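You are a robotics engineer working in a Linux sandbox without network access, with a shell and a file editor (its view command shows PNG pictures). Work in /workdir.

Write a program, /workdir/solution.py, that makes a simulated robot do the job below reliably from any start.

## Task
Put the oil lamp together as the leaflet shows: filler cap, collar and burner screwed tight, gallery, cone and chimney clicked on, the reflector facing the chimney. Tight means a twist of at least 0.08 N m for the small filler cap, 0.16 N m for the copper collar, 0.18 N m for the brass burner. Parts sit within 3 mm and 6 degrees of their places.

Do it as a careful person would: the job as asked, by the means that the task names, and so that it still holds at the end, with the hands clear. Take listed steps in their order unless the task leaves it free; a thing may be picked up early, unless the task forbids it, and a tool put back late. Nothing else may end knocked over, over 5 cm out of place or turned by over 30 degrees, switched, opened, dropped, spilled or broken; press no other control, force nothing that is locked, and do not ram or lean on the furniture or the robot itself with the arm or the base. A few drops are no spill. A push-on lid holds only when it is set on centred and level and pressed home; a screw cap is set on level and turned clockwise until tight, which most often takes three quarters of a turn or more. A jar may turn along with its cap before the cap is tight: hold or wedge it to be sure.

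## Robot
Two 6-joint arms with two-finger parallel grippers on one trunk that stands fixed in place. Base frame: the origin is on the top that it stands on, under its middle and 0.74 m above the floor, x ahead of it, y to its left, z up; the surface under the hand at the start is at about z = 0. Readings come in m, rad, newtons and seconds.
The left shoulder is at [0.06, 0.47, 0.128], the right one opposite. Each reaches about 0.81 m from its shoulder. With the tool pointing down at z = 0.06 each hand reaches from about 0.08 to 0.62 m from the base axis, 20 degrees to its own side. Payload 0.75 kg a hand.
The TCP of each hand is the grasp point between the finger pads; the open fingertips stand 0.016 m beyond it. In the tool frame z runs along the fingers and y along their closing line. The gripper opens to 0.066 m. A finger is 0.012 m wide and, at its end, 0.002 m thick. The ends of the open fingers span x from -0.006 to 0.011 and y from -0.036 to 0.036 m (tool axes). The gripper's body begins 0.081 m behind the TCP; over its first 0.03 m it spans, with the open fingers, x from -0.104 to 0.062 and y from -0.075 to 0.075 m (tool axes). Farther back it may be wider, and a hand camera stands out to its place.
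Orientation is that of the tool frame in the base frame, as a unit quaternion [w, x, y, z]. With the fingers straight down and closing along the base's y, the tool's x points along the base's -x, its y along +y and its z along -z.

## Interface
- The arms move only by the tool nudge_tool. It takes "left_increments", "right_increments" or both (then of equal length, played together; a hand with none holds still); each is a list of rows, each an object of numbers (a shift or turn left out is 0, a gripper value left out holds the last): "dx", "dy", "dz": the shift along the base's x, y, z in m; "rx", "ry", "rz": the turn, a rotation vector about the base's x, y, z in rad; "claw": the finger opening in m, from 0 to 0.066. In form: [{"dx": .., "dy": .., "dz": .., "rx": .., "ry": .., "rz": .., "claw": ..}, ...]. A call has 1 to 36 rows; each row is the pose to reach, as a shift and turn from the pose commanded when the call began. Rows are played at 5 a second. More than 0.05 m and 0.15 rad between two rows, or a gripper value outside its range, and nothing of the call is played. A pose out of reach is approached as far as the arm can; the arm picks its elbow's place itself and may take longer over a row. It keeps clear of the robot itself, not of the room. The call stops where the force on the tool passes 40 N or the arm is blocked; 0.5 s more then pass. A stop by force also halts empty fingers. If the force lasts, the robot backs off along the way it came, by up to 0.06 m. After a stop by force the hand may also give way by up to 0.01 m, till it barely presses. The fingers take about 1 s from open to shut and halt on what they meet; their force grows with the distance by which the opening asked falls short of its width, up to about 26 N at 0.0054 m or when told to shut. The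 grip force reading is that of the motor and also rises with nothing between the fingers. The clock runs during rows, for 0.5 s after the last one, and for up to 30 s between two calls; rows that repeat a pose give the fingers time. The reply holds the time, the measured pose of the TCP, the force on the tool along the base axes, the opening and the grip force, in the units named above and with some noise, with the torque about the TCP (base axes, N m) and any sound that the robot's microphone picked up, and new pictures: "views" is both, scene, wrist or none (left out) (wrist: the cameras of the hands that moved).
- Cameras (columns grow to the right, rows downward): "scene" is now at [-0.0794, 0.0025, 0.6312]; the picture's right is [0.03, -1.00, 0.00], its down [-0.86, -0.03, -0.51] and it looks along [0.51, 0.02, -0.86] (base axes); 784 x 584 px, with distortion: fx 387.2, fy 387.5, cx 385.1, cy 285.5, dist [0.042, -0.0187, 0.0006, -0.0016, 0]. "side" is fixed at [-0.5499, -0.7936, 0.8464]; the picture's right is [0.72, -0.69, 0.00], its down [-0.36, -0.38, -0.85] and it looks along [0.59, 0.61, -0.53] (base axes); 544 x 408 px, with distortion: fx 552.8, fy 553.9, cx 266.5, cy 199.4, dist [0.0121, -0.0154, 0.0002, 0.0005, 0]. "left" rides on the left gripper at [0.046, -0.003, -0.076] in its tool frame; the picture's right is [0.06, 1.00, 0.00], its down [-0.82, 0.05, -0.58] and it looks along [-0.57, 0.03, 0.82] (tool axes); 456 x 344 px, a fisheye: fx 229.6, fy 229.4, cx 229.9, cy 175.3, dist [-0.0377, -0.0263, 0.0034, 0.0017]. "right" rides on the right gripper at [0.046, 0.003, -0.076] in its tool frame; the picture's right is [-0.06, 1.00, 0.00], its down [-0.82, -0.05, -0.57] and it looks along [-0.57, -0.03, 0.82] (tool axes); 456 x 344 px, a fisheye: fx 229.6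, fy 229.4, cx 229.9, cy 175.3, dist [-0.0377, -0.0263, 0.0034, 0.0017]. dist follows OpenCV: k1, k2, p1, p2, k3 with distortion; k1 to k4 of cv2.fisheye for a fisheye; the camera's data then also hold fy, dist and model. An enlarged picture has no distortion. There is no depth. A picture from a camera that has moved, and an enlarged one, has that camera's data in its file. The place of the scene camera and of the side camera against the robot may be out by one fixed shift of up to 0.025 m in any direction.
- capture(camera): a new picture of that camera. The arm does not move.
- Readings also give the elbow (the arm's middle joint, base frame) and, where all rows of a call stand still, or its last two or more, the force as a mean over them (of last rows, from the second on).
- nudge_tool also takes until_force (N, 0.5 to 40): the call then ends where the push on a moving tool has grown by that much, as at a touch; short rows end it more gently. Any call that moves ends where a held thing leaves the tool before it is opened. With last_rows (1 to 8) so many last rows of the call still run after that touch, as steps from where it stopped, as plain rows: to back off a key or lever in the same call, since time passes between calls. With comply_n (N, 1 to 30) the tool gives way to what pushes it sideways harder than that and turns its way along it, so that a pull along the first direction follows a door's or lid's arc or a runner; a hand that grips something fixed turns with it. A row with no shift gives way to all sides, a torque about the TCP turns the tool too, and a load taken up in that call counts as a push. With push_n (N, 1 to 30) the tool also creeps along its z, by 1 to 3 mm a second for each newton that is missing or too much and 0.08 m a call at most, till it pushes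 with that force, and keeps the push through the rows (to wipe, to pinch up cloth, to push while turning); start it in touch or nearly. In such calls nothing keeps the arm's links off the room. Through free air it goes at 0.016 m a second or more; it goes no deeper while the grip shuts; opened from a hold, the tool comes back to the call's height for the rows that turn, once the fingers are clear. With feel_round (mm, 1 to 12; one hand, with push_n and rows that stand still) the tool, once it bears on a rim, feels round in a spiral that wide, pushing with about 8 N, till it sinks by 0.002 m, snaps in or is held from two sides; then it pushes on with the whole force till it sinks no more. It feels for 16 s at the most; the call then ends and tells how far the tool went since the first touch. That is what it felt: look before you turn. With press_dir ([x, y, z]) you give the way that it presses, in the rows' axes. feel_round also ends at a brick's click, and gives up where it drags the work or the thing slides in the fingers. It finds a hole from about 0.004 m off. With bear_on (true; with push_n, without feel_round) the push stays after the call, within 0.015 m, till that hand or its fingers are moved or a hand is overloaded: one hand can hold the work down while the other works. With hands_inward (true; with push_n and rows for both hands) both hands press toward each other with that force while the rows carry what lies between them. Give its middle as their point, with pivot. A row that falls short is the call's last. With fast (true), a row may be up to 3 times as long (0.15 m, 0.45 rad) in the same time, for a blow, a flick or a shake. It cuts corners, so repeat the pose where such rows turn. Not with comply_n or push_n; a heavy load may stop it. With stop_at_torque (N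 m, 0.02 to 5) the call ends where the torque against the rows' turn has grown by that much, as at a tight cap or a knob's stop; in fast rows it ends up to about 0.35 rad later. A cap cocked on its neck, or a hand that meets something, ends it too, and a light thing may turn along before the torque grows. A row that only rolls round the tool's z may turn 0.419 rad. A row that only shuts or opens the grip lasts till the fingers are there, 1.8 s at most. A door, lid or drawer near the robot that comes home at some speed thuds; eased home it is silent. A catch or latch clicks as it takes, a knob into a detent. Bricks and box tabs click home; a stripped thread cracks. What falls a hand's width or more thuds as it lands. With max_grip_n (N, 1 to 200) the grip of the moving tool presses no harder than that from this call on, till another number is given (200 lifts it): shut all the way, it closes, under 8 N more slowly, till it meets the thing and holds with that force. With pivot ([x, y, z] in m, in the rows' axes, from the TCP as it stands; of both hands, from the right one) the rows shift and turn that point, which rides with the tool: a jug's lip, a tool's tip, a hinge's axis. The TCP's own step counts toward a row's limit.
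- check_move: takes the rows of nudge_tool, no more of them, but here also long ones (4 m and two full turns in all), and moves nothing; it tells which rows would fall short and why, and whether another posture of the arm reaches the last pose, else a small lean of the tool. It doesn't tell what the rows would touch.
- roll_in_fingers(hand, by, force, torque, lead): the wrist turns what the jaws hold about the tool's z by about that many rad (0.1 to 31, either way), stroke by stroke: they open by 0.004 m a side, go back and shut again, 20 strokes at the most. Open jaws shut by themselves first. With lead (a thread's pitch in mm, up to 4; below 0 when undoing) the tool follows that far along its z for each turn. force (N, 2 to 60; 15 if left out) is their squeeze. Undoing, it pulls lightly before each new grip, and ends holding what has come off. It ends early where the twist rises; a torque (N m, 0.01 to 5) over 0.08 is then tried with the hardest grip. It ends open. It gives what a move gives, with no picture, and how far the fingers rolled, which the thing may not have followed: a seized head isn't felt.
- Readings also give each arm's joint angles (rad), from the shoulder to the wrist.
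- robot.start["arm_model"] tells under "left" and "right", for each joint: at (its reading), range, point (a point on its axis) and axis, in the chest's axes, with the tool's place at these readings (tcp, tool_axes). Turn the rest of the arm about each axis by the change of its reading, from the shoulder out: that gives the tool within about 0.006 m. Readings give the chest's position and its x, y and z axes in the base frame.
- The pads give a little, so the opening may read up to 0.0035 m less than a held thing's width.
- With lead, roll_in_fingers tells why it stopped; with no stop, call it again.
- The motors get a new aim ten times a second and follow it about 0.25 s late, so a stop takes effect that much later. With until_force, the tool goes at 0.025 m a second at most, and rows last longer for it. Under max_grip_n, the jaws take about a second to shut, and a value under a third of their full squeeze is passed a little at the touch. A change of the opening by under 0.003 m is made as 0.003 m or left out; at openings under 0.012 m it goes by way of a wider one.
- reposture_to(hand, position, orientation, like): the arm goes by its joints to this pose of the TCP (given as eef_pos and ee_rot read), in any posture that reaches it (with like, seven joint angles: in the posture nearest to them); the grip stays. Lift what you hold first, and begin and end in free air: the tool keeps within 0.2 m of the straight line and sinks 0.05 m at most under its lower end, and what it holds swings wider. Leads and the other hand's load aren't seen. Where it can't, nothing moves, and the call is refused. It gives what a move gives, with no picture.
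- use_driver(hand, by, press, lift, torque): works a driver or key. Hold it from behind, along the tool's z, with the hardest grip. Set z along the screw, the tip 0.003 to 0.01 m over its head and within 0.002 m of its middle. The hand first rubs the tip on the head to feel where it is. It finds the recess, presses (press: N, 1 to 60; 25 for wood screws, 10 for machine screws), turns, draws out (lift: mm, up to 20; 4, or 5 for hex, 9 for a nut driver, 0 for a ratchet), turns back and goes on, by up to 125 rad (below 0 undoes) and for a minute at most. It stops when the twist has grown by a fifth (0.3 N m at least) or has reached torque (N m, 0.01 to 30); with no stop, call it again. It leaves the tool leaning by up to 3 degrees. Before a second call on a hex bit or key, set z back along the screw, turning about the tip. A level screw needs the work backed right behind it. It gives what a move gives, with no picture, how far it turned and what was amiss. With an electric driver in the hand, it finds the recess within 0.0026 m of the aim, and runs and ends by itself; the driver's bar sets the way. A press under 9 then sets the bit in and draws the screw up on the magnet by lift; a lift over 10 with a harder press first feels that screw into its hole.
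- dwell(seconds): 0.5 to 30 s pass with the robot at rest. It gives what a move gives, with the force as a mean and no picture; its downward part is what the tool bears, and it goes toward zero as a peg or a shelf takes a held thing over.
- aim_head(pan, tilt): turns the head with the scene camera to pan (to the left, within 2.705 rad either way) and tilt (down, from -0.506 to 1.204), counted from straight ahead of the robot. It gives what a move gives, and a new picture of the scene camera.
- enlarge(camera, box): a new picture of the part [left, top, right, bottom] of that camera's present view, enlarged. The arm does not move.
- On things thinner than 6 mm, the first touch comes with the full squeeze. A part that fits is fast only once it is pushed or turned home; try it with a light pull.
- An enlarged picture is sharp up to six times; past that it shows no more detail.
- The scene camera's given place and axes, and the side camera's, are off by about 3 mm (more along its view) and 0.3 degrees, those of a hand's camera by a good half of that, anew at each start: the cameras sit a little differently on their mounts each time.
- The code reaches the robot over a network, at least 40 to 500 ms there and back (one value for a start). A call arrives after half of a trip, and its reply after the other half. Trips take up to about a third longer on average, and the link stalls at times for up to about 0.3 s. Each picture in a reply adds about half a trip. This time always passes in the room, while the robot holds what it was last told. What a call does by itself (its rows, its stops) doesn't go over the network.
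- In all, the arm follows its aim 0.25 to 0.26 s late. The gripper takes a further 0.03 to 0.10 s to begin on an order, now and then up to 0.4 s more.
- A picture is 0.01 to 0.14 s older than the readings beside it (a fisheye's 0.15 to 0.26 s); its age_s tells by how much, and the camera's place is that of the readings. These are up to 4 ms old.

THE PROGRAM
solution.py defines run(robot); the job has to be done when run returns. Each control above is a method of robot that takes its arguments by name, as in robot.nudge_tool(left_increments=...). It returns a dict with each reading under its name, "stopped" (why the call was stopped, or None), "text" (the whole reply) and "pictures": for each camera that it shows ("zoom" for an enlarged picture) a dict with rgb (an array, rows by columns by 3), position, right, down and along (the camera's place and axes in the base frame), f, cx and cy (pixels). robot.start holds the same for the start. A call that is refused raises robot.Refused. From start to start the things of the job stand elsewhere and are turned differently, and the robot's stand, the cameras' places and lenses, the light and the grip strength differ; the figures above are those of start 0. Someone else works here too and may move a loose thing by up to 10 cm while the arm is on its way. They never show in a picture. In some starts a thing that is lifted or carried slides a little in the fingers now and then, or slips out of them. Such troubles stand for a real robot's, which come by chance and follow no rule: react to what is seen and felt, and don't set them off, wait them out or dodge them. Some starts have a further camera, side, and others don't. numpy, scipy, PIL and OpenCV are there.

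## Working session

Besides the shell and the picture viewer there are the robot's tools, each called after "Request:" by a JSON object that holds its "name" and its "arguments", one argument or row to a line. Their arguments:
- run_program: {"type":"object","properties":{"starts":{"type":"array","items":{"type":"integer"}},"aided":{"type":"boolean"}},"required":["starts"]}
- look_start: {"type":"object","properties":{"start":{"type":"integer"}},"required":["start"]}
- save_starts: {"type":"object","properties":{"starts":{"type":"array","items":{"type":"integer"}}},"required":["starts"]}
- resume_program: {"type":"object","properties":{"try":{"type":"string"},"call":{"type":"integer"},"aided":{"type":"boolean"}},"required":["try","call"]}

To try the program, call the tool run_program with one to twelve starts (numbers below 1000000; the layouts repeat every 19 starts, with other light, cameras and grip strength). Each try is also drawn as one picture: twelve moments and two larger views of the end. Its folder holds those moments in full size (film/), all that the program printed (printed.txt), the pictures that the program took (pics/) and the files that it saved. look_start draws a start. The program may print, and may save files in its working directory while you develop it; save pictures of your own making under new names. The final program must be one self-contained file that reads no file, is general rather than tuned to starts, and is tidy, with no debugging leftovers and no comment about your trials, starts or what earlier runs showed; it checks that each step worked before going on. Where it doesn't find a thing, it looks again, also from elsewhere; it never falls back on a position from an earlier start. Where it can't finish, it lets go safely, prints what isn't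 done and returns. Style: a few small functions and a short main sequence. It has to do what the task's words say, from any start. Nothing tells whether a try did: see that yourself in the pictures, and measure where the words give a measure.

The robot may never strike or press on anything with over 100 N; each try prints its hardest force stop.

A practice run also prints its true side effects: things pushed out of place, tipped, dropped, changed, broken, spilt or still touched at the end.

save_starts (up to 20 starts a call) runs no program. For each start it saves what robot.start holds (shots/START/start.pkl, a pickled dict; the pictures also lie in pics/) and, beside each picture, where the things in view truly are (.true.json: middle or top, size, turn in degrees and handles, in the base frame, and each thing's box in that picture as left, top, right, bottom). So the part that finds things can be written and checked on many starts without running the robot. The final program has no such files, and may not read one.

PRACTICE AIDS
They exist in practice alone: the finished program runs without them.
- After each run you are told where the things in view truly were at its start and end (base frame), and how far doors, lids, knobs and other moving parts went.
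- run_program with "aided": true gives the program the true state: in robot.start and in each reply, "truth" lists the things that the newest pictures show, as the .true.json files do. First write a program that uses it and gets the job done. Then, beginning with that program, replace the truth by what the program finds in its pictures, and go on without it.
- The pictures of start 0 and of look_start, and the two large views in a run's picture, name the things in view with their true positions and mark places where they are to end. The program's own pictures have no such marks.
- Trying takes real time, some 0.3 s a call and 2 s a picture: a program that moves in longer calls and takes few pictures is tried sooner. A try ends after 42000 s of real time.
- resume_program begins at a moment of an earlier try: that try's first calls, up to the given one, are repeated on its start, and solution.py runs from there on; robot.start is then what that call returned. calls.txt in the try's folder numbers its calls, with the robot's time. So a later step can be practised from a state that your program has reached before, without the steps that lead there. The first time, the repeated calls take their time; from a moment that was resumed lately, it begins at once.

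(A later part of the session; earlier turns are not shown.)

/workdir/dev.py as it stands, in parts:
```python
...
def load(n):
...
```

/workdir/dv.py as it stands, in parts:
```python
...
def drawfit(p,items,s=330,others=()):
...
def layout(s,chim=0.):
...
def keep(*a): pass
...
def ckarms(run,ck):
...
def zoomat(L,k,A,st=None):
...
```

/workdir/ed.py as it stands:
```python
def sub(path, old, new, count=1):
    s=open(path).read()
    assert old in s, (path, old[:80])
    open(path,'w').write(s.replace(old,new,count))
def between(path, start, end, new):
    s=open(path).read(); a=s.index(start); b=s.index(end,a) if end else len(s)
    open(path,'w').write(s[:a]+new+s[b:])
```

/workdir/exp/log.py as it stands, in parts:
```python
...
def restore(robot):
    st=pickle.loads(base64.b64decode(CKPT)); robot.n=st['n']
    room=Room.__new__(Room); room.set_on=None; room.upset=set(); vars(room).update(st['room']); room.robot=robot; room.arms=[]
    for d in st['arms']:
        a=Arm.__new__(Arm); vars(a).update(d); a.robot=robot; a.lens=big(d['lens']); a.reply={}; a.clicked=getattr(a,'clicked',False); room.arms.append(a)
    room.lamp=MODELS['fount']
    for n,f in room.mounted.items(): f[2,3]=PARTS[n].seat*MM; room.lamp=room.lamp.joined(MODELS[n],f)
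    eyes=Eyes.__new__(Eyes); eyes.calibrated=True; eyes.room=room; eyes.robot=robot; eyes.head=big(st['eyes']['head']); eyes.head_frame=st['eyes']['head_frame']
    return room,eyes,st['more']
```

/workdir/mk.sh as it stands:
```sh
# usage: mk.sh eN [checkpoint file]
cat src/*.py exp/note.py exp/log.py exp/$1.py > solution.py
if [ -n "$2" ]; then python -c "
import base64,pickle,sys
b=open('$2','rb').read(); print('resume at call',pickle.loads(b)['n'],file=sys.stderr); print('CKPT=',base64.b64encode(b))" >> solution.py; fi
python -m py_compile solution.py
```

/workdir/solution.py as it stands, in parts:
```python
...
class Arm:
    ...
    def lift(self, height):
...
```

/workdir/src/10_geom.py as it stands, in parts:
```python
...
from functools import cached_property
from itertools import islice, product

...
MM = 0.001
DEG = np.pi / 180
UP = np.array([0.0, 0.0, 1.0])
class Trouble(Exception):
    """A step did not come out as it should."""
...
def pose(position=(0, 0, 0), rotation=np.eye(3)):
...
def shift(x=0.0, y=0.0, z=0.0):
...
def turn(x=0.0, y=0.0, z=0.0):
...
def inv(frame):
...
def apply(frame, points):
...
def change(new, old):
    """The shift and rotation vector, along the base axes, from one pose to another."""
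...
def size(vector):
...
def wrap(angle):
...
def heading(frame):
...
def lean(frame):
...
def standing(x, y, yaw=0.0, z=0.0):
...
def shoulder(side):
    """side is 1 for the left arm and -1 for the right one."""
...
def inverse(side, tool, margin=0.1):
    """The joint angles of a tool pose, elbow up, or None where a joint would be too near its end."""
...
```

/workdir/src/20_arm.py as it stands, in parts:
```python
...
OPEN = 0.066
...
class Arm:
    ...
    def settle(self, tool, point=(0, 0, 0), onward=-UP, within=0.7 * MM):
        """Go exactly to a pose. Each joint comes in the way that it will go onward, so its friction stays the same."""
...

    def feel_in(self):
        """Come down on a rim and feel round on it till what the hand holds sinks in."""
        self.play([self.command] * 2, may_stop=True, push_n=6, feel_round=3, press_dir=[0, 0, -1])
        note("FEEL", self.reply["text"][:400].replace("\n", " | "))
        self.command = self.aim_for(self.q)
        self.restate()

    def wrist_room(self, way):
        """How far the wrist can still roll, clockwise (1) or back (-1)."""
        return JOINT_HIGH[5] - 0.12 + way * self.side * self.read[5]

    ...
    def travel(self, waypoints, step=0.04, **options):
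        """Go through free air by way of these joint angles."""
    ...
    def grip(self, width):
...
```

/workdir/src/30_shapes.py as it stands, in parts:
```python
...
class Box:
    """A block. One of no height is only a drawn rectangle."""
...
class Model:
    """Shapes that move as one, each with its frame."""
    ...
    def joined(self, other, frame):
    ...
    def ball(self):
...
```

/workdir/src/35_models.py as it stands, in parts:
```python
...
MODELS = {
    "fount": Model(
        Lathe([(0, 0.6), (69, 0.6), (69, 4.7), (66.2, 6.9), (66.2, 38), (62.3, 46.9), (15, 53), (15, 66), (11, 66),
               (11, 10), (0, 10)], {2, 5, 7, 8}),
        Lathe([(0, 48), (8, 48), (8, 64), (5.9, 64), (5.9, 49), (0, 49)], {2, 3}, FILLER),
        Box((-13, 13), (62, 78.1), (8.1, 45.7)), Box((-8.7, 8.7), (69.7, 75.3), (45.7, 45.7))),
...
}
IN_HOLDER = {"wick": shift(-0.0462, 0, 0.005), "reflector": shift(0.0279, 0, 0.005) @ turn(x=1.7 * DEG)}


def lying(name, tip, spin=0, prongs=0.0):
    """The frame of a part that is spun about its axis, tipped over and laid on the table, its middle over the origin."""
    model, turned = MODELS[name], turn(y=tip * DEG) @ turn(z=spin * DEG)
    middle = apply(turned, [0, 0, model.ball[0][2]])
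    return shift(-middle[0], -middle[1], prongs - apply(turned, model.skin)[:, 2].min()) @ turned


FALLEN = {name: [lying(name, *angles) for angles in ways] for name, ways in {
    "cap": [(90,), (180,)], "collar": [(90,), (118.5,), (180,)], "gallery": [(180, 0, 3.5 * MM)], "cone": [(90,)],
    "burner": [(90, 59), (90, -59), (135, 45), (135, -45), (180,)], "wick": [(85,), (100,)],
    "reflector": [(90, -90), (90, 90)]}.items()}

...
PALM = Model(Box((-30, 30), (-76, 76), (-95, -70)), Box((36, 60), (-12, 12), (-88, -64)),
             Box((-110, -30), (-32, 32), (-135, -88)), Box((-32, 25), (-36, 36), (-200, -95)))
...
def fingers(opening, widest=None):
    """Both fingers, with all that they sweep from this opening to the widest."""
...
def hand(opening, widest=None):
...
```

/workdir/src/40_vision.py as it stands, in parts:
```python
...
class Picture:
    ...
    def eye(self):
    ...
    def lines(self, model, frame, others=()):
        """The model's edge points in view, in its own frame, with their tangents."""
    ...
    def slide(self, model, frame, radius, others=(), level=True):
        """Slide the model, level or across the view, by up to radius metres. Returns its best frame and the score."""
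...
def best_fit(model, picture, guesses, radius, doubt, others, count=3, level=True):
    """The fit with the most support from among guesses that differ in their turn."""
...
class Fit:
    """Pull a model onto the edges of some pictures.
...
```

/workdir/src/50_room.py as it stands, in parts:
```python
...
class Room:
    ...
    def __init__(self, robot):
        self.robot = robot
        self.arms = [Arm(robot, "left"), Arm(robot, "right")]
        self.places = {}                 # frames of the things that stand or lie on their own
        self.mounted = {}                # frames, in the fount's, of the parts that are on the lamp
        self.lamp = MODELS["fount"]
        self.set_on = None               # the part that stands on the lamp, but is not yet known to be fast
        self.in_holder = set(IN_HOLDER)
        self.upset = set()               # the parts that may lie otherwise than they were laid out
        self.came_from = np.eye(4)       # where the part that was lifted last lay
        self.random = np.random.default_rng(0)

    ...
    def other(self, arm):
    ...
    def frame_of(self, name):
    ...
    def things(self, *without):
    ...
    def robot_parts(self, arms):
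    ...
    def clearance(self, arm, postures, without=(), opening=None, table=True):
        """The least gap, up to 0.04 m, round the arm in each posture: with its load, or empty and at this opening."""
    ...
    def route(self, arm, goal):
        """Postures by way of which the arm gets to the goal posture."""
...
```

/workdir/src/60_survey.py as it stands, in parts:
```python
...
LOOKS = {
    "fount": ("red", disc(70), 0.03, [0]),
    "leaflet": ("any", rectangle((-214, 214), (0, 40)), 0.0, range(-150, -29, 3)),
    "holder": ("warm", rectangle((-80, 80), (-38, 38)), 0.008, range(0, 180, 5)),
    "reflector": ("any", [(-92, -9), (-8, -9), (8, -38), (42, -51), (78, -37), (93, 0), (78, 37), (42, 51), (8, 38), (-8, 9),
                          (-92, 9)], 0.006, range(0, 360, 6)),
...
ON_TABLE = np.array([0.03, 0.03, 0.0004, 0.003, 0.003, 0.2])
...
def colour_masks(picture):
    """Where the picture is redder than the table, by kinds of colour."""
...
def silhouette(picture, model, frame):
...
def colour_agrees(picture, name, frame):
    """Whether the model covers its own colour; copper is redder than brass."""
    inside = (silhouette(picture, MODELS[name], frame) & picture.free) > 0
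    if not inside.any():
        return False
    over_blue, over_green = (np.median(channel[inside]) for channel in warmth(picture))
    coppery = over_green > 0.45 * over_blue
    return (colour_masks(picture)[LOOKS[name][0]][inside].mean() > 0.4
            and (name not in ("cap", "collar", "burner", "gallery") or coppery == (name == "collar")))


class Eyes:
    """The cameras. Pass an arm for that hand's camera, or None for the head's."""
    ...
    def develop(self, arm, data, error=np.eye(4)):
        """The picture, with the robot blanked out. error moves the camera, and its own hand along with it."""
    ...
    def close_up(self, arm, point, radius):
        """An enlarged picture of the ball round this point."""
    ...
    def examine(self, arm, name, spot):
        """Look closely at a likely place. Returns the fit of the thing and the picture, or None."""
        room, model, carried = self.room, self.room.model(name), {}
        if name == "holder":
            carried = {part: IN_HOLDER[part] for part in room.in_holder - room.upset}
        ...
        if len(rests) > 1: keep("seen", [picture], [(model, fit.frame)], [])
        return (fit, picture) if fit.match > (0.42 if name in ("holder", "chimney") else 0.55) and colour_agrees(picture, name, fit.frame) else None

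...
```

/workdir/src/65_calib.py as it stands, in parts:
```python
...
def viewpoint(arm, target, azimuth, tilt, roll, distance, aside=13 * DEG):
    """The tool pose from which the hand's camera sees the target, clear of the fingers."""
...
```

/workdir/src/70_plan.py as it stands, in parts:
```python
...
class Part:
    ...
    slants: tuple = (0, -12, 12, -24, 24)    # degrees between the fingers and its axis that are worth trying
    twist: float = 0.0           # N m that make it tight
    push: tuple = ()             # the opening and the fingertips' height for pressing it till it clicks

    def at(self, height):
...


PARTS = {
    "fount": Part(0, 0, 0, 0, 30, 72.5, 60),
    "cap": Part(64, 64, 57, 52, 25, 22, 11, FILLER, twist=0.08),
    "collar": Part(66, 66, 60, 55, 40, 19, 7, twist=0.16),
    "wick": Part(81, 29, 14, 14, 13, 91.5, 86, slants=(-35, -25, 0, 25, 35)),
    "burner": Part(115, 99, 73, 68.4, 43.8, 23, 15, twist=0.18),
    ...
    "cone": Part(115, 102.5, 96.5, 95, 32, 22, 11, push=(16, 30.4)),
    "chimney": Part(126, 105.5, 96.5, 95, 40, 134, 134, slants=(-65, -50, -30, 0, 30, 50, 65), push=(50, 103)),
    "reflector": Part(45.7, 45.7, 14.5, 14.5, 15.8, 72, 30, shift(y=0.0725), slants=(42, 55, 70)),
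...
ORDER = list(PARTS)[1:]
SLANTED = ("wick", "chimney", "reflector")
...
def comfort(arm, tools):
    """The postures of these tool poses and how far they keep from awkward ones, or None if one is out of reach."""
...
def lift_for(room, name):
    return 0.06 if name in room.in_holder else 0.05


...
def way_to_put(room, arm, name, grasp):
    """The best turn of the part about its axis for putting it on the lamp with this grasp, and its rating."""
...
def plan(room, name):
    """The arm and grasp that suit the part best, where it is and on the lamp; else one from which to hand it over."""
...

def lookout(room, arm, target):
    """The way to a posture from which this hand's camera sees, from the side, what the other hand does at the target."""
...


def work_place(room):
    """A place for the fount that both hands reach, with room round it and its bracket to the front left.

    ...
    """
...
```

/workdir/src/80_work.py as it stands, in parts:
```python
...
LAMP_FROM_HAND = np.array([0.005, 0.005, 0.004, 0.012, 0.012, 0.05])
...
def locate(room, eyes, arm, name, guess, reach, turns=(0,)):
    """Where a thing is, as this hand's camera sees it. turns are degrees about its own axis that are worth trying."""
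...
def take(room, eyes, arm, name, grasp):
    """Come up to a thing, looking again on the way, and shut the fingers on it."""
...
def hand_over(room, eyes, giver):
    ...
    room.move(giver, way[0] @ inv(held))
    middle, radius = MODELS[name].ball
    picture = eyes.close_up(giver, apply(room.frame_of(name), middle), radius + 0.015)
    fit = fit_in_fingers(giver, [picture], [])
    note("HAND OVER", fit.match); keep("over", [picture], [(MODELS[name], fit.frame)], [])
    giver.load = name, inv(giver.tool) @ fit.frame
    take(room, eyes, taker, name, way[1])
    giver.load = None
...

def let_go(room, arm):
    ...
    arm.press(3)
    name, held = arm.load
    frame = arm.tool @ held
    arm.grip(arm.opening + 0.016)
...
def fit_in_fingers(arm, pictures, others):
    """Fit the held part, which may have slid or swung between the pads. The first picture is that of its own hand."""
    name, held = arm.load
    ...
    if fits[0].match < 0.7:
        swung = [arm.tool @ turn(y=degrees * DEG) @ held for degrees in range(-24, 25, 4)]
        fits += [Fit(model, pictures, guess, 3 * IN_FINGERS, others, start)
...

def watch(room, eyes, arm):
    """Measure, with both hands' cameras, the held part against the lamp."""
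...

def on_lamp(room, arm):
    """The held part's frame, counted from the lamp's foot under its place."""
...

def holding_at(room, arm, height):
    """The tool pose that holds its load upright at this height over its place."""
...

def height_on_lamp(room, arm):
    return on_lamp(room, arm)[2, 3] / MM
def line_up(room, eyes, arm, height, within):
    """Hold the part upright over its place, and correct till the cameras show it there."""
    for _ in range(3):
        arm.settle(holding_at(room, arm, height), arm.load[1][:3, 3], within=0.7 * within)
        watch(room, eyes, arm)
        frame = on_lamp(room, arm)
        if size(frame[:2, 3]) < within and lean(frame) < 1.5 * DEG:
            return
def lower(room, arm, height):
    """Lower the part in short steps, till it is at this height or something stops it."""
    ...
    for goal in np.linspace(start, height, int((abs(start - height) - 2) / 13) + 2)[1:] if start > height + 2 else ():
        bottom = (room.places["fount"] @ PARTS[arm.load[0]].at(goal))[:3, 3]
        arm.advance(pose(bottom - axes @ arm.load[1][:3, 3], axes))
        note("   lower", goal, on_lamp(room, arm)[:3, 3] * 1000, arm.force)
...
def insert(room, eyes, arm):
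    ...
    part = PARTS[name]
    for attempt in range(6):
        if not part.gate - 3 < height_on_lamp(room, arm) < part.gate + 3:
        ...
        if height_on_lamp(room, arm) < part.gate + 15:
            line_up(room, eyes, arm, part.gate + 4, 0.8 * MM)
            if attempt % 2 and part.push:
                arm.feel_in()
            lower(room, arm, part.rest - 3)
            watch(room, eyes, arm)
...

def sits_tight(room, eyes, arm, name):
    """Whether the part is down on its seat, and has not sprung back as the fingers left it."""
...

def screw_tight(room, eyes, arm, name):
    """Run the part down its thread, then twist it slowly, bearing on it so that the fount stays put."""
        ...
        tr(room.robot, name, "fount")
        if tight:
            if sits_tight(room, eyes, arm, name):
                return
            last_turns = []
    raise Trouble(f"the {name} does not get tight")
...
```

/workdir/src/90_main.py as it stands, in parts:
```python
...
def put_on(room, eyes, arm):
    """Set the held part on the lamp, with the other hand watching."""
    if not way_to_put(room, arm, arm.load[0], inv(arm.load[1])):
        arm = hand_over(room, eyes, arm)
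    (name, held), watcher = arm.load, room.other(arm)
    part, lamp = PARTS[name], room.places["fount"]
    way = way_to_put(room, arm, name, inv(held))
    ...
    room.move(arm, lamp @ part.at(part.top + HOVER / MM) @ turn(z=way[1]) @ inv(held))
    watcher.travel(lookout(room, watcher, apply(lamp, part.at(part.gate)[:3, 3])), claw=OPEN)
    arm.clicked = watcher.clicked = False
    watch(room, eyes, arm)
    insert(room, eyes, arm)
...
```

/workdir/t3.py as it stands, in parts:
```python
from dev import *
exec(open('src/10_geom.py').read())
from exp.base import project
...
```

View /tmp/m.png

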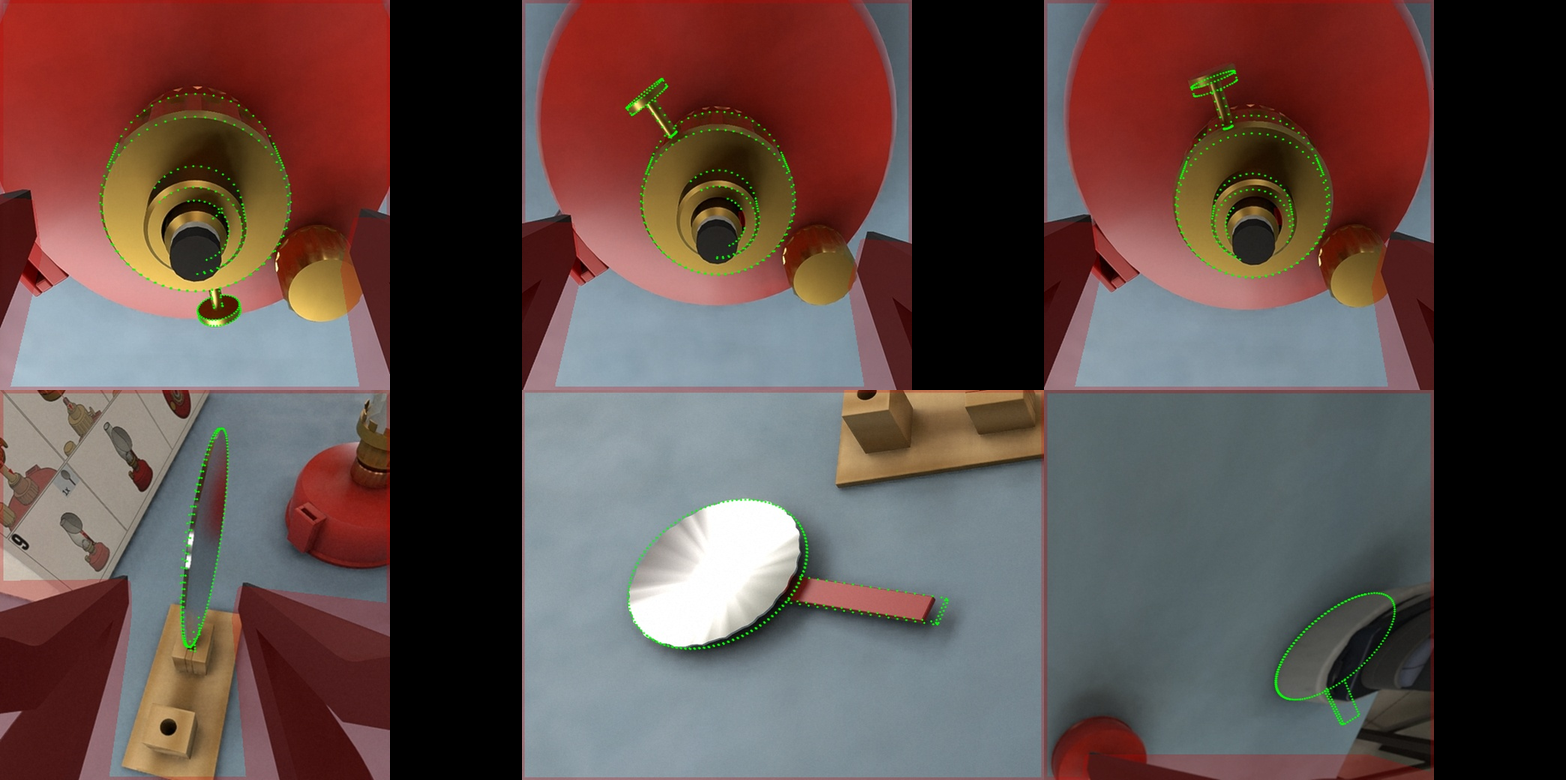

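View /tmp/m2.png

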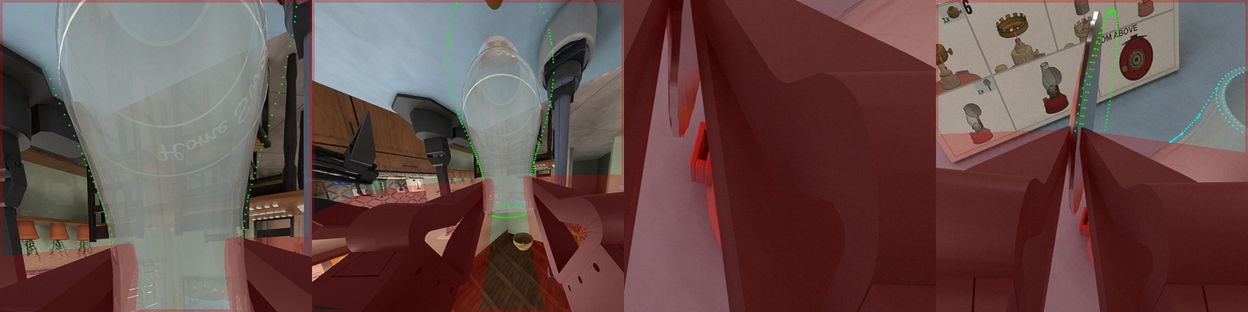

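```bash
cd /workdir && cat > t20.py <<'E'
from dv import *
def note(*a): pass
for s in (0,9,14,18):
    room=layout(s); g,h=work_place(room); room.places['fount']=g; eyes=Eyes(room); res=[]
    for n in ORDER:
        arm,grasp=plan(room,n); w=way_to_put(room,arm,n,grasp); part=PARTS[n]; c=[]
        for hgt in (part.top+25,part.gate+4,part.rest):
            f=g@part.at(hgt)@turn(z=w[1]); arm.read=inverse(arm.side,f@grasp); arm.opening=part.width*MM if grasp[2,3]<.12 or n=='chimney' else .004
            c.append(len(eyes.develop(arm,arm.lens).lines(room.lamp,g,[(MODELS[n],f)])[0]))
        res.append(f'{n[:3]}{c}'); arm.take(room.robot.last)
        room.places.pop(n); room.in_holder.discard(n); room.lamp=room.lamp.joined(MODELS[n],PARTS[n].at(PARTS[n].seat))
    print(s,*res)
L=load('runs/048_start33'); A,st=ckarms('runs/048_start33','chimney')
p=zoomat(L,908,A,st); m=MODELS['reflector']
f0=standing(.27366,.23364)@turn(z=-12.8*DEG); r=FALLEN['reflector'][0]; print(heading(r)/DEG, r)
f=standing(.27366,.23364,-12.8*DEG-heading(r))@shift(*-r[:2,3])@r
for d in ([.03,.03,.01,.1,.1,.2],):
    F=Fit(m,[p],f,d,reaches=(14,14,11,11,8,6,4,3,3)); print(F.match,F.frame[:3,3],lean(F.frame)/DEG,apply(F.frame,m.skin)[:,2].min(),F.frame[2,:3]); f=F.frame
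cv2.imwrite('/tmp/m.png',drawfit(p,[(m,f)],900)[...,::-1])
E
python t20.py
```

```text
  . work place 0.068
0 cap[269, 229, 204] col[274, 276, 252] wic[397, 397, 354] bur[405, 324, 330] gal[384, 369, 369] con[470, 352, 352] chi[208, 192, 168] ref[41, 32, 28]
  . work place 0.24
9 cap[285, 226, 215] col[274, 276, 252] wic[169, 210, 214] bur[350, 220, 216] gal[455, 409, 411] con[457, 317, 311] chi[262, 212, 184] ref[41, 32, 28]
  . work place 0.159
14 cap[274, 215, 188] col[276, 274, 258] wic[390, 387, 358] bur[369, 267, 286] gal[469, 408, 410] con[485, 356, 355] chi[209, 191, 163] ref[177, 196, 76]
  . work place 0.633
18 cap[275, 220, 196] col[275, 276, 258] wic[225, 247, 247] bur[392, 253, 256] gal[378, 376, 367] con[490, 358, 357] chi[208, 192, 168] ref[171, 193, 75]
-90.0 [[ 0.    0.    1.   -0.09]
 [-1.    0.    0.    0.  ]
 [-0.   -1.    0.    0.  ]
 [ 0.    0.    0.    1.  ]]
0.7398373983739838 [0.27 0.24 0.01] 94.70857788698987 -0.0020761798001776716 [ 0.   -1.   -0.08]
```

View /tmp/m.png

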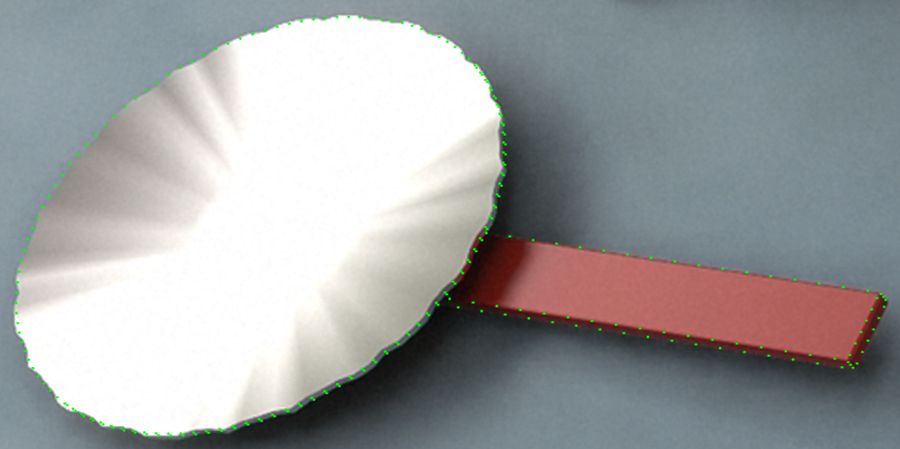

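```bash
cd /workdir && cat > e1.py <<'E'
from ed import *
sub('src/10_geom.py','import islice, product','import combinations, islice, product')
between('src/20_arm.py','    def feel_in','    def wrist_room','')
sub('src/50_room.py','''        self.random =''','''        self.lookouts = []               # (arm, posture or None) for each of the two views of a part that is being put on
        self.random =''')
sub('src/70_plan.py','''    twist: float = 0.0 ''','''    cant: float = 0.0            # degrees by which it leans as it goes in, so that its rim leads it to the middle
    twist: float = 0.0 ''')
sub('src/70_plan.py','30, 50, 65), push','30, 50, 65), cant=5, push')
sub('src/70_plan.py','''    return 0.06 if name in room.in_holder else 0.05''','''    return 0.09 if name == "chimney" else 0.06 if name in room.in_holder else 0.05''')
between('src/70_plan.py','def lookout','def work_place','''def lookouts(room, arm, target, count):
    """One posture, or two well apart, from which this hand's camera sees what the other hand does at the target."""
    worker, found = room.other(arm), []
    outward = np.arctan2(*(target - shoulder(arm.side))[1::-1])
    screens = [(*thing, 0.025) for thing in room.things("fount") + room.robot_parts([]) + [(PALM, worker.tool)]]
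    screens.append((room.lamp, room.places["fount"], 0.005))
    for azimuth, tilt, roll, distance, aside in room.random.uniform([-1.7, 0.3, -3, 0.25, 0.2], [1.7, 1.5, 3, 0.42, 0.8], (900 * count, 5)):
        tool = viewpoint(arm, target, outward + azimuth, tilt, roll, distance, aside)
        sight = (apply(tool, arm.mount[:3, 3]) - target) / distance
        ray = target + np.linspace(0.035, 0.85 * distance, 30)[:, None] * sight
        rated = 0.2 < sight[2] < 0.6 and comfort(arm, [tool])
        if (rated and all(model.distance(apply(inv(frame), ray)).min() > gap for model, frame, gap in screens)
                and room.clearance(arm, rated[0])[0] > 0.035):
            rating = rated[1] + min(abs(sight @ worker.tool[:3, 1]), 0.6) * (count == 1) - sight[2] - 2 * distance
            found.append((rating, np.arctan2(sight[1], sight[0]), rated[0][0]))
    if len(found) < count:
        raise Trouble(f"the {arm.name} hand has no place to watch from")
    best = max(combinations(found, count), key=lambda views: sum(view[0] for view in views) + 4 * abs(np.sin(views[0][1] - views[-1][1])))
    note("LOOKOUTS", len(found), [(round(view[0], 2), round(view[1] / DEG)) for view in best])
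    return [(arm, view[2]) for view in best]


''')
between('src/80_work.py','def watch(','def on_lamp','''def check_hold(room, eyes, arm):
    """See with the hand's own camera how the part lies in its fingers."""
    name = arm.load[0]
    middle, radius = MODELS[name].ball
    picture = eyes.close_up(arm, apply(room.frame_of(name), middle), radius + 0.015)
    fit = fit_in_fingers(arm, [picture], [])
    note("HOLD", fit.match, change(inv(arm.tool) @ fit.frame, arm.load[1]) * [1e3, 1e3, 1e3, 57, 57, 57]); keep("hold", [picture], [(MODELS[name], fit.frame)], [])
    if fit.match > 0.45:
        arm.load = name, inv(arm.tool) @ fit.frame


def post_lookouts(room, eyes, arm):
    """Choose two views of the work. That of the holding hand is one of them, unless its load hides the lamp."""
    name, lamp = arm.load[0], room.places["fount"]
    shown = eyes.develop(arm, arm.lens).lines(room.lamp, lamp, [(MODELS[name], room.frame_of(name))])[0]
    own = [(arm, None)] if len(shown) > 120 and name not in ("chimney", "reflector") else []
    room.lookouts = own + lookouts(room, room.other(arm), (lamp @ PARTS[name].at(PARTS[name].top))[:3, 3], 2 - len(own))


def watch(room, eyes, arm):
    """Measure the held part against the lamp, in two views."""
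    name, held = arm.load
    model, part, lamp = MODELS[name], arm.tool @ held, room.places["fount"]
    others, pictures = [(model, part)] + room.screens("fount"), []
    for viewer, q in sorted(room.lookouts, key=lambda view: 0 if view[1] is None else size(view[0].q - view[1])):
        if q is not None and size(viewer.q - q) > 0.1:
            viewer.travel(room.route(viewer, q))
        foot = apply(lamp, [0, 0, 0.04])
        views = [eyes.close_up(viewer, (foot + part[:3, 3]) / 2, 0.075)]
        if name in SLANTED:
            views.append(eyes.close_up(viewer, apply(part, model.ball[0]), model.ball[1]))
        start = views[0].slide(room.lamp, lamp, 0.012, others, level=viewer is arm)[0]
        fit = Fit(room.lamp, views[:1], lamp, LAMP_FROM_HAND, others, start)
        note("  lamp", viewer.name, fit.match, change(fit.frame, lamp) * [1e3, 1e3, 1e3, 57, 57, 57])
        if fit.match < 0.5:
            keep("watch", views, [(model, part), (room.lamp, fit.frame)], [])
            raise Trouble("the lamp is not where it was")
        lamp = fit.frame if viewer is arm else lamp
        pictures += [eyes.develop(viewer, view.data, lamp @ inv(fit.frame)) for view in views]
    fit = fit_in_fingers(arm, pictures, [(room.lamp, lamp), (fingers(arm.opening), arm.tool)])
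    note("  part", fit.match, "moved", change(inv(arm.tool) @ fit.frame, held) * [1e3, 1e3, 1e3, 57, 57, 57], "on lamp",
         change(inv(lamp @ PARTS[name].over) @ fit.frame, np.eye(4))[:3] * 1e3, lean(inv(lamp) @ fit.frame) / DEG)
    keep("watch", pictures, [(model, fit.frame), (room.lamp, lamp)], [])
    if fit.match < 0.4:
        raise Trouble(f"the {name} is not in the fingers as it was")
    arm.load = name, inv(arm.tool) @ fit.frame
    room.places["fount"] = lamp


''')
sub('src/80_work.py','''    middle, radius = MODELS[name].ball
    picture = eyes.close_up(giver, apply(room.frame_of(name), middle), radius + 0.015)
    fit = fit_in_fingers(giver, [picture], [])
    note("HAND OVER", fit.match); keep("over", [picture], [(MODELS[name], fit.frame)], [])
    giver.load = name, inv(giver.tool) @ fit.frame
''','''    check_hold(room, eyes, giver)
''')
sub('src/80_work.py',' between the pads. The first picture is that of its own hand."""',' between the pads."""')
sub('src/80_work.py','range(-24, 25, 4)]','range(-40, 41, 4)]')
between('src/80_work.py','def holding_at','def height_on_lamp','''def held_at(room, arm, height):
    """The frame in which the held part should be at this height over its place."""
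    name, held = arm.load
    spin = 0 if name == "reflector" else heading(on_lamp(room, arm))
    cant = PARTS[name].cant * DEG * CANT_AXIS(held)
    return room.places["fount"] @ PARTS[name].at(height) @ turn(z=spin) @ pose(0.008 * np.cross(UP, cant)) @ turn(*cant)


def CANT_AXIS(held):
    return held[1, :3]


''')
sub('src/80_work.py','''        arm.settle(holding_at(room, arm, height), arm.load[1][:3, 3], within=0.7 * within)
        watch(room, eyes, arm)
        frame = on_lamp(room, arm)
        if size(frame[:2, 3]) < within and lean(frame) < 1.5 * DEG:''','''        held = arm.load[1]
        arm.settle(held_at(room, arm, height) @ inv(held), held[:3, 3], within=0.7 * within)
        watch(room, eyes, arm)
        miss = change(arm.tool @ arm.load[1], held_at(room, arm, height))
        if size(miss[:2]) < within and size(miss[3:5]) < 1.5 * DEG:''')
sub('src/80_work.py','"""Hold the part upright over','"""Hold the part over')
sub('src/80_work.py','''        bottom = (room.places["fount"] @ PARTS[arm.load[0]].at(goal))[:3, 3]
''','''        bottom = held_at(room, arm, goal)[:3, 3]
''')
sub('src/80_work.py','''            if attempt % 2 and part.push:
                arm.feel_in()
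''','')
sub('src/80_work.py','for attempt in range(6):','for _ in range(8):')
sub('src/90_main.py','''    (name, held), watcher = arm.load, room.other(arm)
''','''    name, held = arm.load
''')
sub('src/90_main.py','''    watcher.travel(lookout(room, watcher, apply(lamp, part.at(part.gate)[:3, 3])), claw=OPEN)
    arm.clicked = watcher.clicked = False
''','''    post_lookouts(room, eyes, arm)
    room.other(arm).grip(OPEN)
    arm.clicked = room.other(arm).clicked = False
''')
sub('src/90_main.py','''    if not way_to_put(room, arm, arm.load[0]''','''    check_hold(room, eyes, arm)
    if not way_to_put(room, arm, arm.load[0]''')
# fresh turn before each stroke
between('src/80_work.py','def sits_tight','def screw_tight','''def turned_back(room, eyes, arm, name):
    """Whether the part lags behind the turn that the fingers made, which shows on the burner's knob."""
    left_at = room.places[name]
    room.places[name] = locate(room, eyes, arm, name, left_at, 0.008, range(-12, 100, 4) if name == "burner" else [0])
    return wrap(heading(room.places[name]) - heading(left_at)) > 8 * DEG


def is_seated(room, eyes, arm, name):
    lamp = locate(room, eyes, arm, "fount", room.places["fount"], 0.015, range(-30, 11, 4))
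    note("SEAT", name, (inv(lamp) @ room.places[name])[2, 3] / MM - PARTS[name].seat)
    return (inv(lamp) @ room.places[name])[2, 3] / MM < PARTS[name].seat + 3


''')
sub('src/80_work.py','''        if tight:
            if sits_tight(room, eyes, arm, name):
                return
''','''        lags = (tight or name == "burner") and turned_back(room, eyes, arm, name)
        if tight:
            if not lags and is_seated(room, eyes, arm, name):
                return
''')
sub('src/60_survey.py','''        return (fit, picture) if fit.match > (0.42 if name in ("holder", "chimney") else 0.55) and colour_agrees(picture, name, fit.frame) else None''',
'''        in_robot = any(body.distance(apply(inv(frame) @ fit.frame, model.skin)).min() < -0.02 for body, frame in room.robot_parts([]))
        sure = fit.match > (0.42 if name in ("holder", "chimney", "reflector") else 0.55) and not in_robot
        return (fit, picture) if sure and colour_agrees(picture, name, fit.frame) else None''')
sub('src/60_survey.py','''    """Whether the model covers its own colour; copper is redder than brass."""
    inside = (silhouette(picture, MODELS[name], frame) & picture.free) > 0
''','''    """Whether the model covers its own colour. Copper is redder than brass, and so is the reflector's stem."""
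    inside = (silhouette(picture, STEM if name == "reflector" else MODELS[name], frame) & picture.free) > 0
''')
sub('src/60_survey.py','''    return (colour_masks(picture)[LOOKS[name][0]][inside].mean() > 0.4
            and (name not in ("cap", "collar", "burner", "gallery") or coppery == (name == "collar")))''',
'''    return (colour_masks(picture)[LOOKS[name][0]][inside].mean() > 0.4 and (name != "reflector" or over_green > 0.25)
            and (name not in ("cap", "collar", "burner", "gallery") or coppery == (name == "collar")))''')
sub('src/35_models.py','''IN_HOLDER = {''','''STEM = Model(Box((-6, 6), (-1, 1), (5, 75)))
IN_HOLDER = {''')
sub('src/35_models.py',')}\n\n\n\ndef lying',')}\n\n\ndef lying')
sub('src/35_models.py','[(90, -90), (90, 90)]','[(95, -90), (90, 90)]')
E
python e1.py; cat > t21.py <<'E'
from dv import *
L=load('runs/048_start33'); A,st=ckarms('runs/048_start33','chimney')
p=zoomat(L,908,A,st); m=MODELS['reflector']
for tip in (92,93,94,95,96,97,98):
    r=lying('reflector',tip,-90); F=best_fit(m,p,[standing(.293,.325,77*DEG)@r],.018,ON_TABLE,[]); print(tip,round(F.match,2),round(F.support),colour_agrees(p,'reflector',F.frame))
import time
for s in (0,9,14,18,12,1):
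    room=layout(s); g,h=work_place(room); room.places['fount']=g; eyes=Eyes(room); res=[]
    for n in ORDER:
        if n in ('cap','chimney','reflector'):
            arm,grasp=plan(room,n); w=way_to_put(room,arm,n,grasp); part=PARTS[n]; room.places.pop(n)
            f=g@part.at(part.top+25)@turn(z=w[1]); arm.read=inverse(arm.side,f@grasp); arm.opening=part.width*MM; arm.load=n,inv(grasp); t=time.time(); print(s,n,end='')
            post_lookouts(room,eyes,arm); arm.load=None; arm.take(room.robot.last)
        room.places.pop(n,0); room.in_holder.discard(n); room.lamp=room.lamp.joined(MODELS[n],PARTS[n].at(PARTS[n].seat))
    print(time.time()-t)
E
python t21.py | sed 's/np.float64//g'
```

```text
92 0.38 -5 True
93 0.51 27 True
94 0.69 72 True
95 0.72 80 True
96 0.56 39 True
97 0.53 33 True
98 0.47 16 True
  . work place 0.068
0 cap  . LOOKOUTS 104 [((-0.42), -125)]
0 chimney  . LOOKOUTS 238 [((-1.03), 163), ((-0.87), 73)]
0 reflector  . LOOKOUTS 110 [((-1.01), -77), ((-1.13), -176)]
0.9584643840789795
  . work place 0.24
9 cap  . LOOKOUTS 102 [((-0.39), -46)]
9 chimney  . LOOKOUTS 354 [((-1.04), 152), ((-0.87), 62)]
9 reflector  . LOOKOUTS 177 [((-0.95), -31), ((-1.14), -107)]
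1.0375232696533203
  . work place 0.159
14 cap  . LOOKOUTS 114 [((-0.43), -129)]
14 chimney  . LOOKOUTS 271 [((-1.03), -174), ((-0.89), 101)]
14 reflector  . LOOKOUTS 122 [((-1.41), -148), ((-1.01), -68)]
0.7515099048614502
  . work place 0.633
18 cap  . LOOKOUTS 116 [((-0.45), -36)]
18 chimney  . LOOKOUTS 321 [((-1.01), 150), ((-0.99), 67)]
18 reflector  . LOOKOUTS 138 [((-1.15), -23), ((-1.29), -98)]
0.9051074981689453
  . work place 0.268
12 cap  . LOOKOUTS 50 [((-0.39), 59)]
12 chimney  . LOOKOUTS 159 [((-1.07), 114), ((-1.05), 34)]
12 reflector  . LOOKOUTS 139 [((-0.99), -80), ((-1.05), -168)]
0.9541935920715332
  . work place 0.051
1 cap  . LOOKOUTS 84 [((-0.43), -113)]
1 chimney  . LOOKOUTS 305 [((-0.93), 26), ((-1.02), 119)]
1 reflector  . LOOKOUTS 123 [((-1.13), -29), ((-1.42), -105)]
0.9007573127746582
```

```bash
cd /workdir && sed -i 's/line_up(room, eyes, arm, part.gate + 4, 0.8 \* MM)/line_up(room, eyes, arm, part.gate + 4 + 0.4 * part.cant, 0.8 * MM)/' src/80_work.py && cp exp/e20.py exp/e24.py && cat >> exp/e24.py <<'E'
_insert=insert
def insert(room,eyes,arm):
    global CANT_AXIS
    name=arm.load[0]; part=PARTS[name]
    if name=='chimney':
        line_up(room,eyes,arm,part.top+9,1.5*MM); lower(room,arm,part.gate+9)
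        swing=lambda held: held[1,:3]
        close=lambda held: np.cross(UP,held[1,:3])
        for k in range(5):
            for tag,cant,ax in (('flat',0,swing),('sw+',5,swing),('cl+',5,close),('sw-',-5,swing)):
                part.cant=cant; CANT_AXIS=ax
                line_up(room,eyes,arm,part.gate+6,0.9*MM)
                m=change(arm.tool@arm.load[1],held_at(room,arm,part.gate+6))[:2]*1e3
                lower(room,arm,part.rest-3); f=arm.force; watch(room,eyes,arm); o=on_lamp(room,arm)
                note('TRIAL',tag,m,o[:3,3]*1e3,lean(o)/DEG,f)
                arm.lift((part.gate+8-o[2,3]*1e3)*MM); watch(room,eyes,arm)
        part.cant=5; CANT_AXIS=swing
    _insert(room,eyes,arm)
E
sed -i 's/room.set_on=None; room.upset=set();/room.set_on=None; room.upset=set(); room.lookouts=[];/; s/if k not in(.robot.,.arms.,.lamp.)}/if k not in("robot","arms","lamp","lookouts")}/' exp/log.py; grep -c lookouts exp/log.py; sh mk.sh e24 runs/048_start31/ck_cone.pkl; cp solution.py hist/049.py
```

```text
2resume at call 601
```

Request:
{"name": "resume_program", "arguments": {
  "try": "048_start31",
  "call": 601
}}

```text
start 31: the program ran to its end; ended at 2921 s after 711 calls; force stops 0; side effects: none; picture: runs/049_start31/film.png
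truly, at the start (base frame, m): lamp fount middle [0.376, 0.021, 0.033], turned -15.0 degrees; lamp wick middle [0.301, 0.31, 0.056], turned -106.0 degrees; tin reflector middle [0.274, 0.241, 0.097], turned -106.0 degrees; small filler cap middle [0.076, 0.019, 0.01], turned 25.0 degrees; copper collar middle [0.214, 0.048, 0.013], turned 63.0 degrees; brass burner middle [0.415, -0.297, 0.017], turned -86.0 degrees; pronged gallery middle [0.237, -0.217, 0.007], turned -64.0 degrees; flame cone middle [0.149, -0.163, 0.016], turned -12.0 degrees; glass chimney middle [0.418, -0.138, 0.034], turned 166.0 degrees; wick holder middle [0.288, 0.265, 0.023], turned -106.0 degrees; leaflet middle [0.639, -0.024, 0.133], turned -93.0 degrees
truly, at the end (base frame, m): lamp fount middle [0.318, 0.023, 0.033], turned -42.0 degrees; lamp wick middle [0.315, 0.019, 0.063], turned -42.0 degrees; tin reflector middle [0.358, 0.068, 0.106], turned -42.0 degrees; small filler cap middle [0.269, 0.042, 0.062], turned -15.0 degrees; copper collar middle [0.315, 0.019, 0.068], turned 37.0 degrees; brass burner middle [0.315, 0.013, 0.085], turned -94.0 degrees; pronged gallery middle [0.315, 0.019, 0.099], turned -70.0 degrees; flame cone middle [0.315, 0.019, 0.111], turned -135.0 degrees; glass chimney middle [0.315, 0.019, 0.17], turned -33.0 degrees; wick holder middle [0.287, 0.266, 0.023], turned -105.0 degrees
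DONE
```

```bash
cd /workdir; grep "TRIAL" runs/049_start31/notes.txt | sort -k3,3 -s | tr -s ' '; grep "HOLD\|LOOKOUTS\|TROUBLE" runs/049_start31/notes.txt; sed -n '/PICK reflector/,$p' runs/049_start31/notes.txt | grep " part \|lower\|lamp right" | tr -s ' '
```

```text
#707 TRIAL cl+ [0.72 0.02] [ -0.65 -1.07 102.5 ] 5.4739 [2.2 0.4 7.9]
#838 TRIAL cl+ [ 0.66 -0.05] [ -0.18 -1.89 103.07] 5.3555 [ 1.9 -0.6 5.7]
#940 TRIAL cl+ [-0.32 -0.44] [ -0.51 -0.13 102.55] 5.2842 [2.6 1.8 6.3]
#1066 TRIAL cl+ [0.38 0.28] [ -0.33 -1.59 102.74] 5.5896 [3.2 2.2 7.9]
#1175 TRIAL cl+ [0.09 0.86] [ -0.84 -1.43 103.78] 5.3261 [2.6 0.4 8.5]
#662 TRIAL flat [-0.77 -0.05] [-0.11 0.59 96.6 ] 0.8182 [0.5 1.5 3.9]
#773 TRIAL flat [ 0.25 -0.28] [ 0.5 -0.11 103.98] 1.1123 [ 0.1 -0.1 7.1]
#896 TRIAL flat [0.73 0.3 ] [-0.27 0.68 96.74] 0.3973 [ 0.1 -0.3 1.5]
#989 TRIAL flat [0.68 0.1 ] [ 0.12 1.59 97.76] 1.4361 [0.2 1.3 1.9]
#1131 TRIAL flat [-0.23 0.03] [ 0.52 0.94 97.28] 0.9696 [1.4 0.8 0.6]
#681 TRIAL sw+ [-0.76 0.41] [ -1.29 -0.33 102.74] 5.588 [1.5 0.6 5.6]
#807 TRIAL sw+ [-0.29 -0.19] [ -1.66 0.8 102.82] 6.0984 [1.1 0.1 5.4]
#918 TRIAL sw+ [-0.2 0.57] [ -0.78 -0.13 103.06] 5.1256 [2.5 2.7 7.9]
#1026 TRIAL sw+ [ 0.94 -0.09] [-0.21 0.9 97.67] 3.7565 [1.1 1.2 4.3]
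#1153 TRIAL sw+ [-0.52 0.52] [ -1.71 -0.35 102.82] 6.3861 [2.4 0.7 5.3]
#736 TRIAL sw- [ 0.17 -0.64] [ 0.89 -0.65 101.68] 6.8028 [0.7 1.5 5.1]
#874 TRIAL sw- [-0.37 0.24] [ 0.83 -0.67 102.01] 6.0512 [1.4 1.3 8.3]
#960 TRIAL sw- [-0.27 0.2 ] [-0.07 0.1 98.57] 4.2465 [1.8 1.2 2.5]
#1095 TRIAL sw- [-0.57 0.01] [-0.1 0.54 98.55] 5.2901 [2.2 1.5 3.5]
#1205 TRIAL sw- [0.9 0.06] [ 1.12 0.11 102.3 ] 6.8046 [2.9 2.5 8.3]
#614 HOLD 0.7286 [-0.21  0.11 -0.06 -0.01 -0.06  0.05]
#615 LOOKOUTS 276 [(np.float64(-0.87), 131), (np.float64(-1.03), 48)]
#1273 HOLD 0.9634 [-3.94 -0.45 -0.25 -0.   -2.21  0.14]
#1274 LOOKOUTS 140 [(np.float64(-0.98), -82), (np.float64(-0.95), 180)]
#1278 lamp right 0.771 [ 0.11 0.89 0.14 0. -0.09 -0.22]
#1281 lamp right 0.7621 [ 0.95 -0.29 -0.04 -0.15 -0.18 -0.17]
#1281 part 0.7682 moved [-0.58 1.18 0.12 0.47 0.03 -0.76] on lamp [-2.99 -0.55 74.16] 0.2882
#1284 lamp right 0.7622 [ 0.98 -0.34 -0.05 -0.12 -0.19 -0.16]
#1287 lamp right 0.7288 [ 0.47 0.73 0.4 0.05 -0.16 -0.12]
#1287 part 0.7157 moved [-0.49 0.64 -0.27 -0.56 -0.12 0.18] on lamp [-0.2 0.81 54.42] 0.2296
#1290 lamp right 0.7548 [ 0.46 0.7 0.25 0.02 -0.17 -0.15]
#1293 lamp right 0.7667 [ 0.95 -0.36 0.36 -0.25 -0.23 -0.12]
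#1293 part 0.7119 moved [ 0.1 -0.31 -0.23 -0.21 -0.27 0.2 ] on lamp [ 0.28 0.47 50.45] 0.0961
#1294 lower 37.4642 [ 0.11 0.18 37.06] [-0.2 -0.4 0.1]
#1295 lower 24.4821 [-0.17 -0.21 23.18] [-0.5 0.7 -0.2]
#1296 lower 11.5 [ 0.55 -1.31 14.94] [-2. 3.3 5.4]
#1298 lamp right 0.7917 [ 1.07 0.65 0.8 -0.04 -0.25 -0.04]
#1301 lamp right 0.7466 [ 0.16 0.49 0.31 0.09 -0.11 -0.01]
#1301 part 0.7235 moved [-0.38 0.16 -0. 0.27 0.04 -0.28] on lamp [ 0.39 -1.04 14.68] 0.203
```

```bash
cd /workdir && cat > e1.py <<'E'
from ed import *
sub('src/70_plan.py','''    cant: float = 0.0            # degrees by which it leans as it goes in, so that its rim leads it to the middle
''','')
sub('src/70_plan.py',' cant=5,','')
between('src/80_work.py','def held_at','def height_on_lamp','''def held_at(room, arm, height):
    """The frame in which the held part should be at this height over its place."""
    name = arm.load[0]
    return room.places["fount"] @ PARTS[name].at(height) @ turn(z=0 if name == "reflector" else heading(on_lamp(room, arm)))


''')
sub('src/80_work.py',' + 0.4 * part.cant','')
sub('src/90_main.py','''    post_lookouts(room, eyes, arm)
    room.other(arm).grip(OPEN)
''','''    room.other(arm).grip(OPEN)
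    post_lookouts(room, eyes, arm)
''')
E
python e1.py; sh mk.sh e20; cp solution.py hist/050.py
```

```text
(no output)
```

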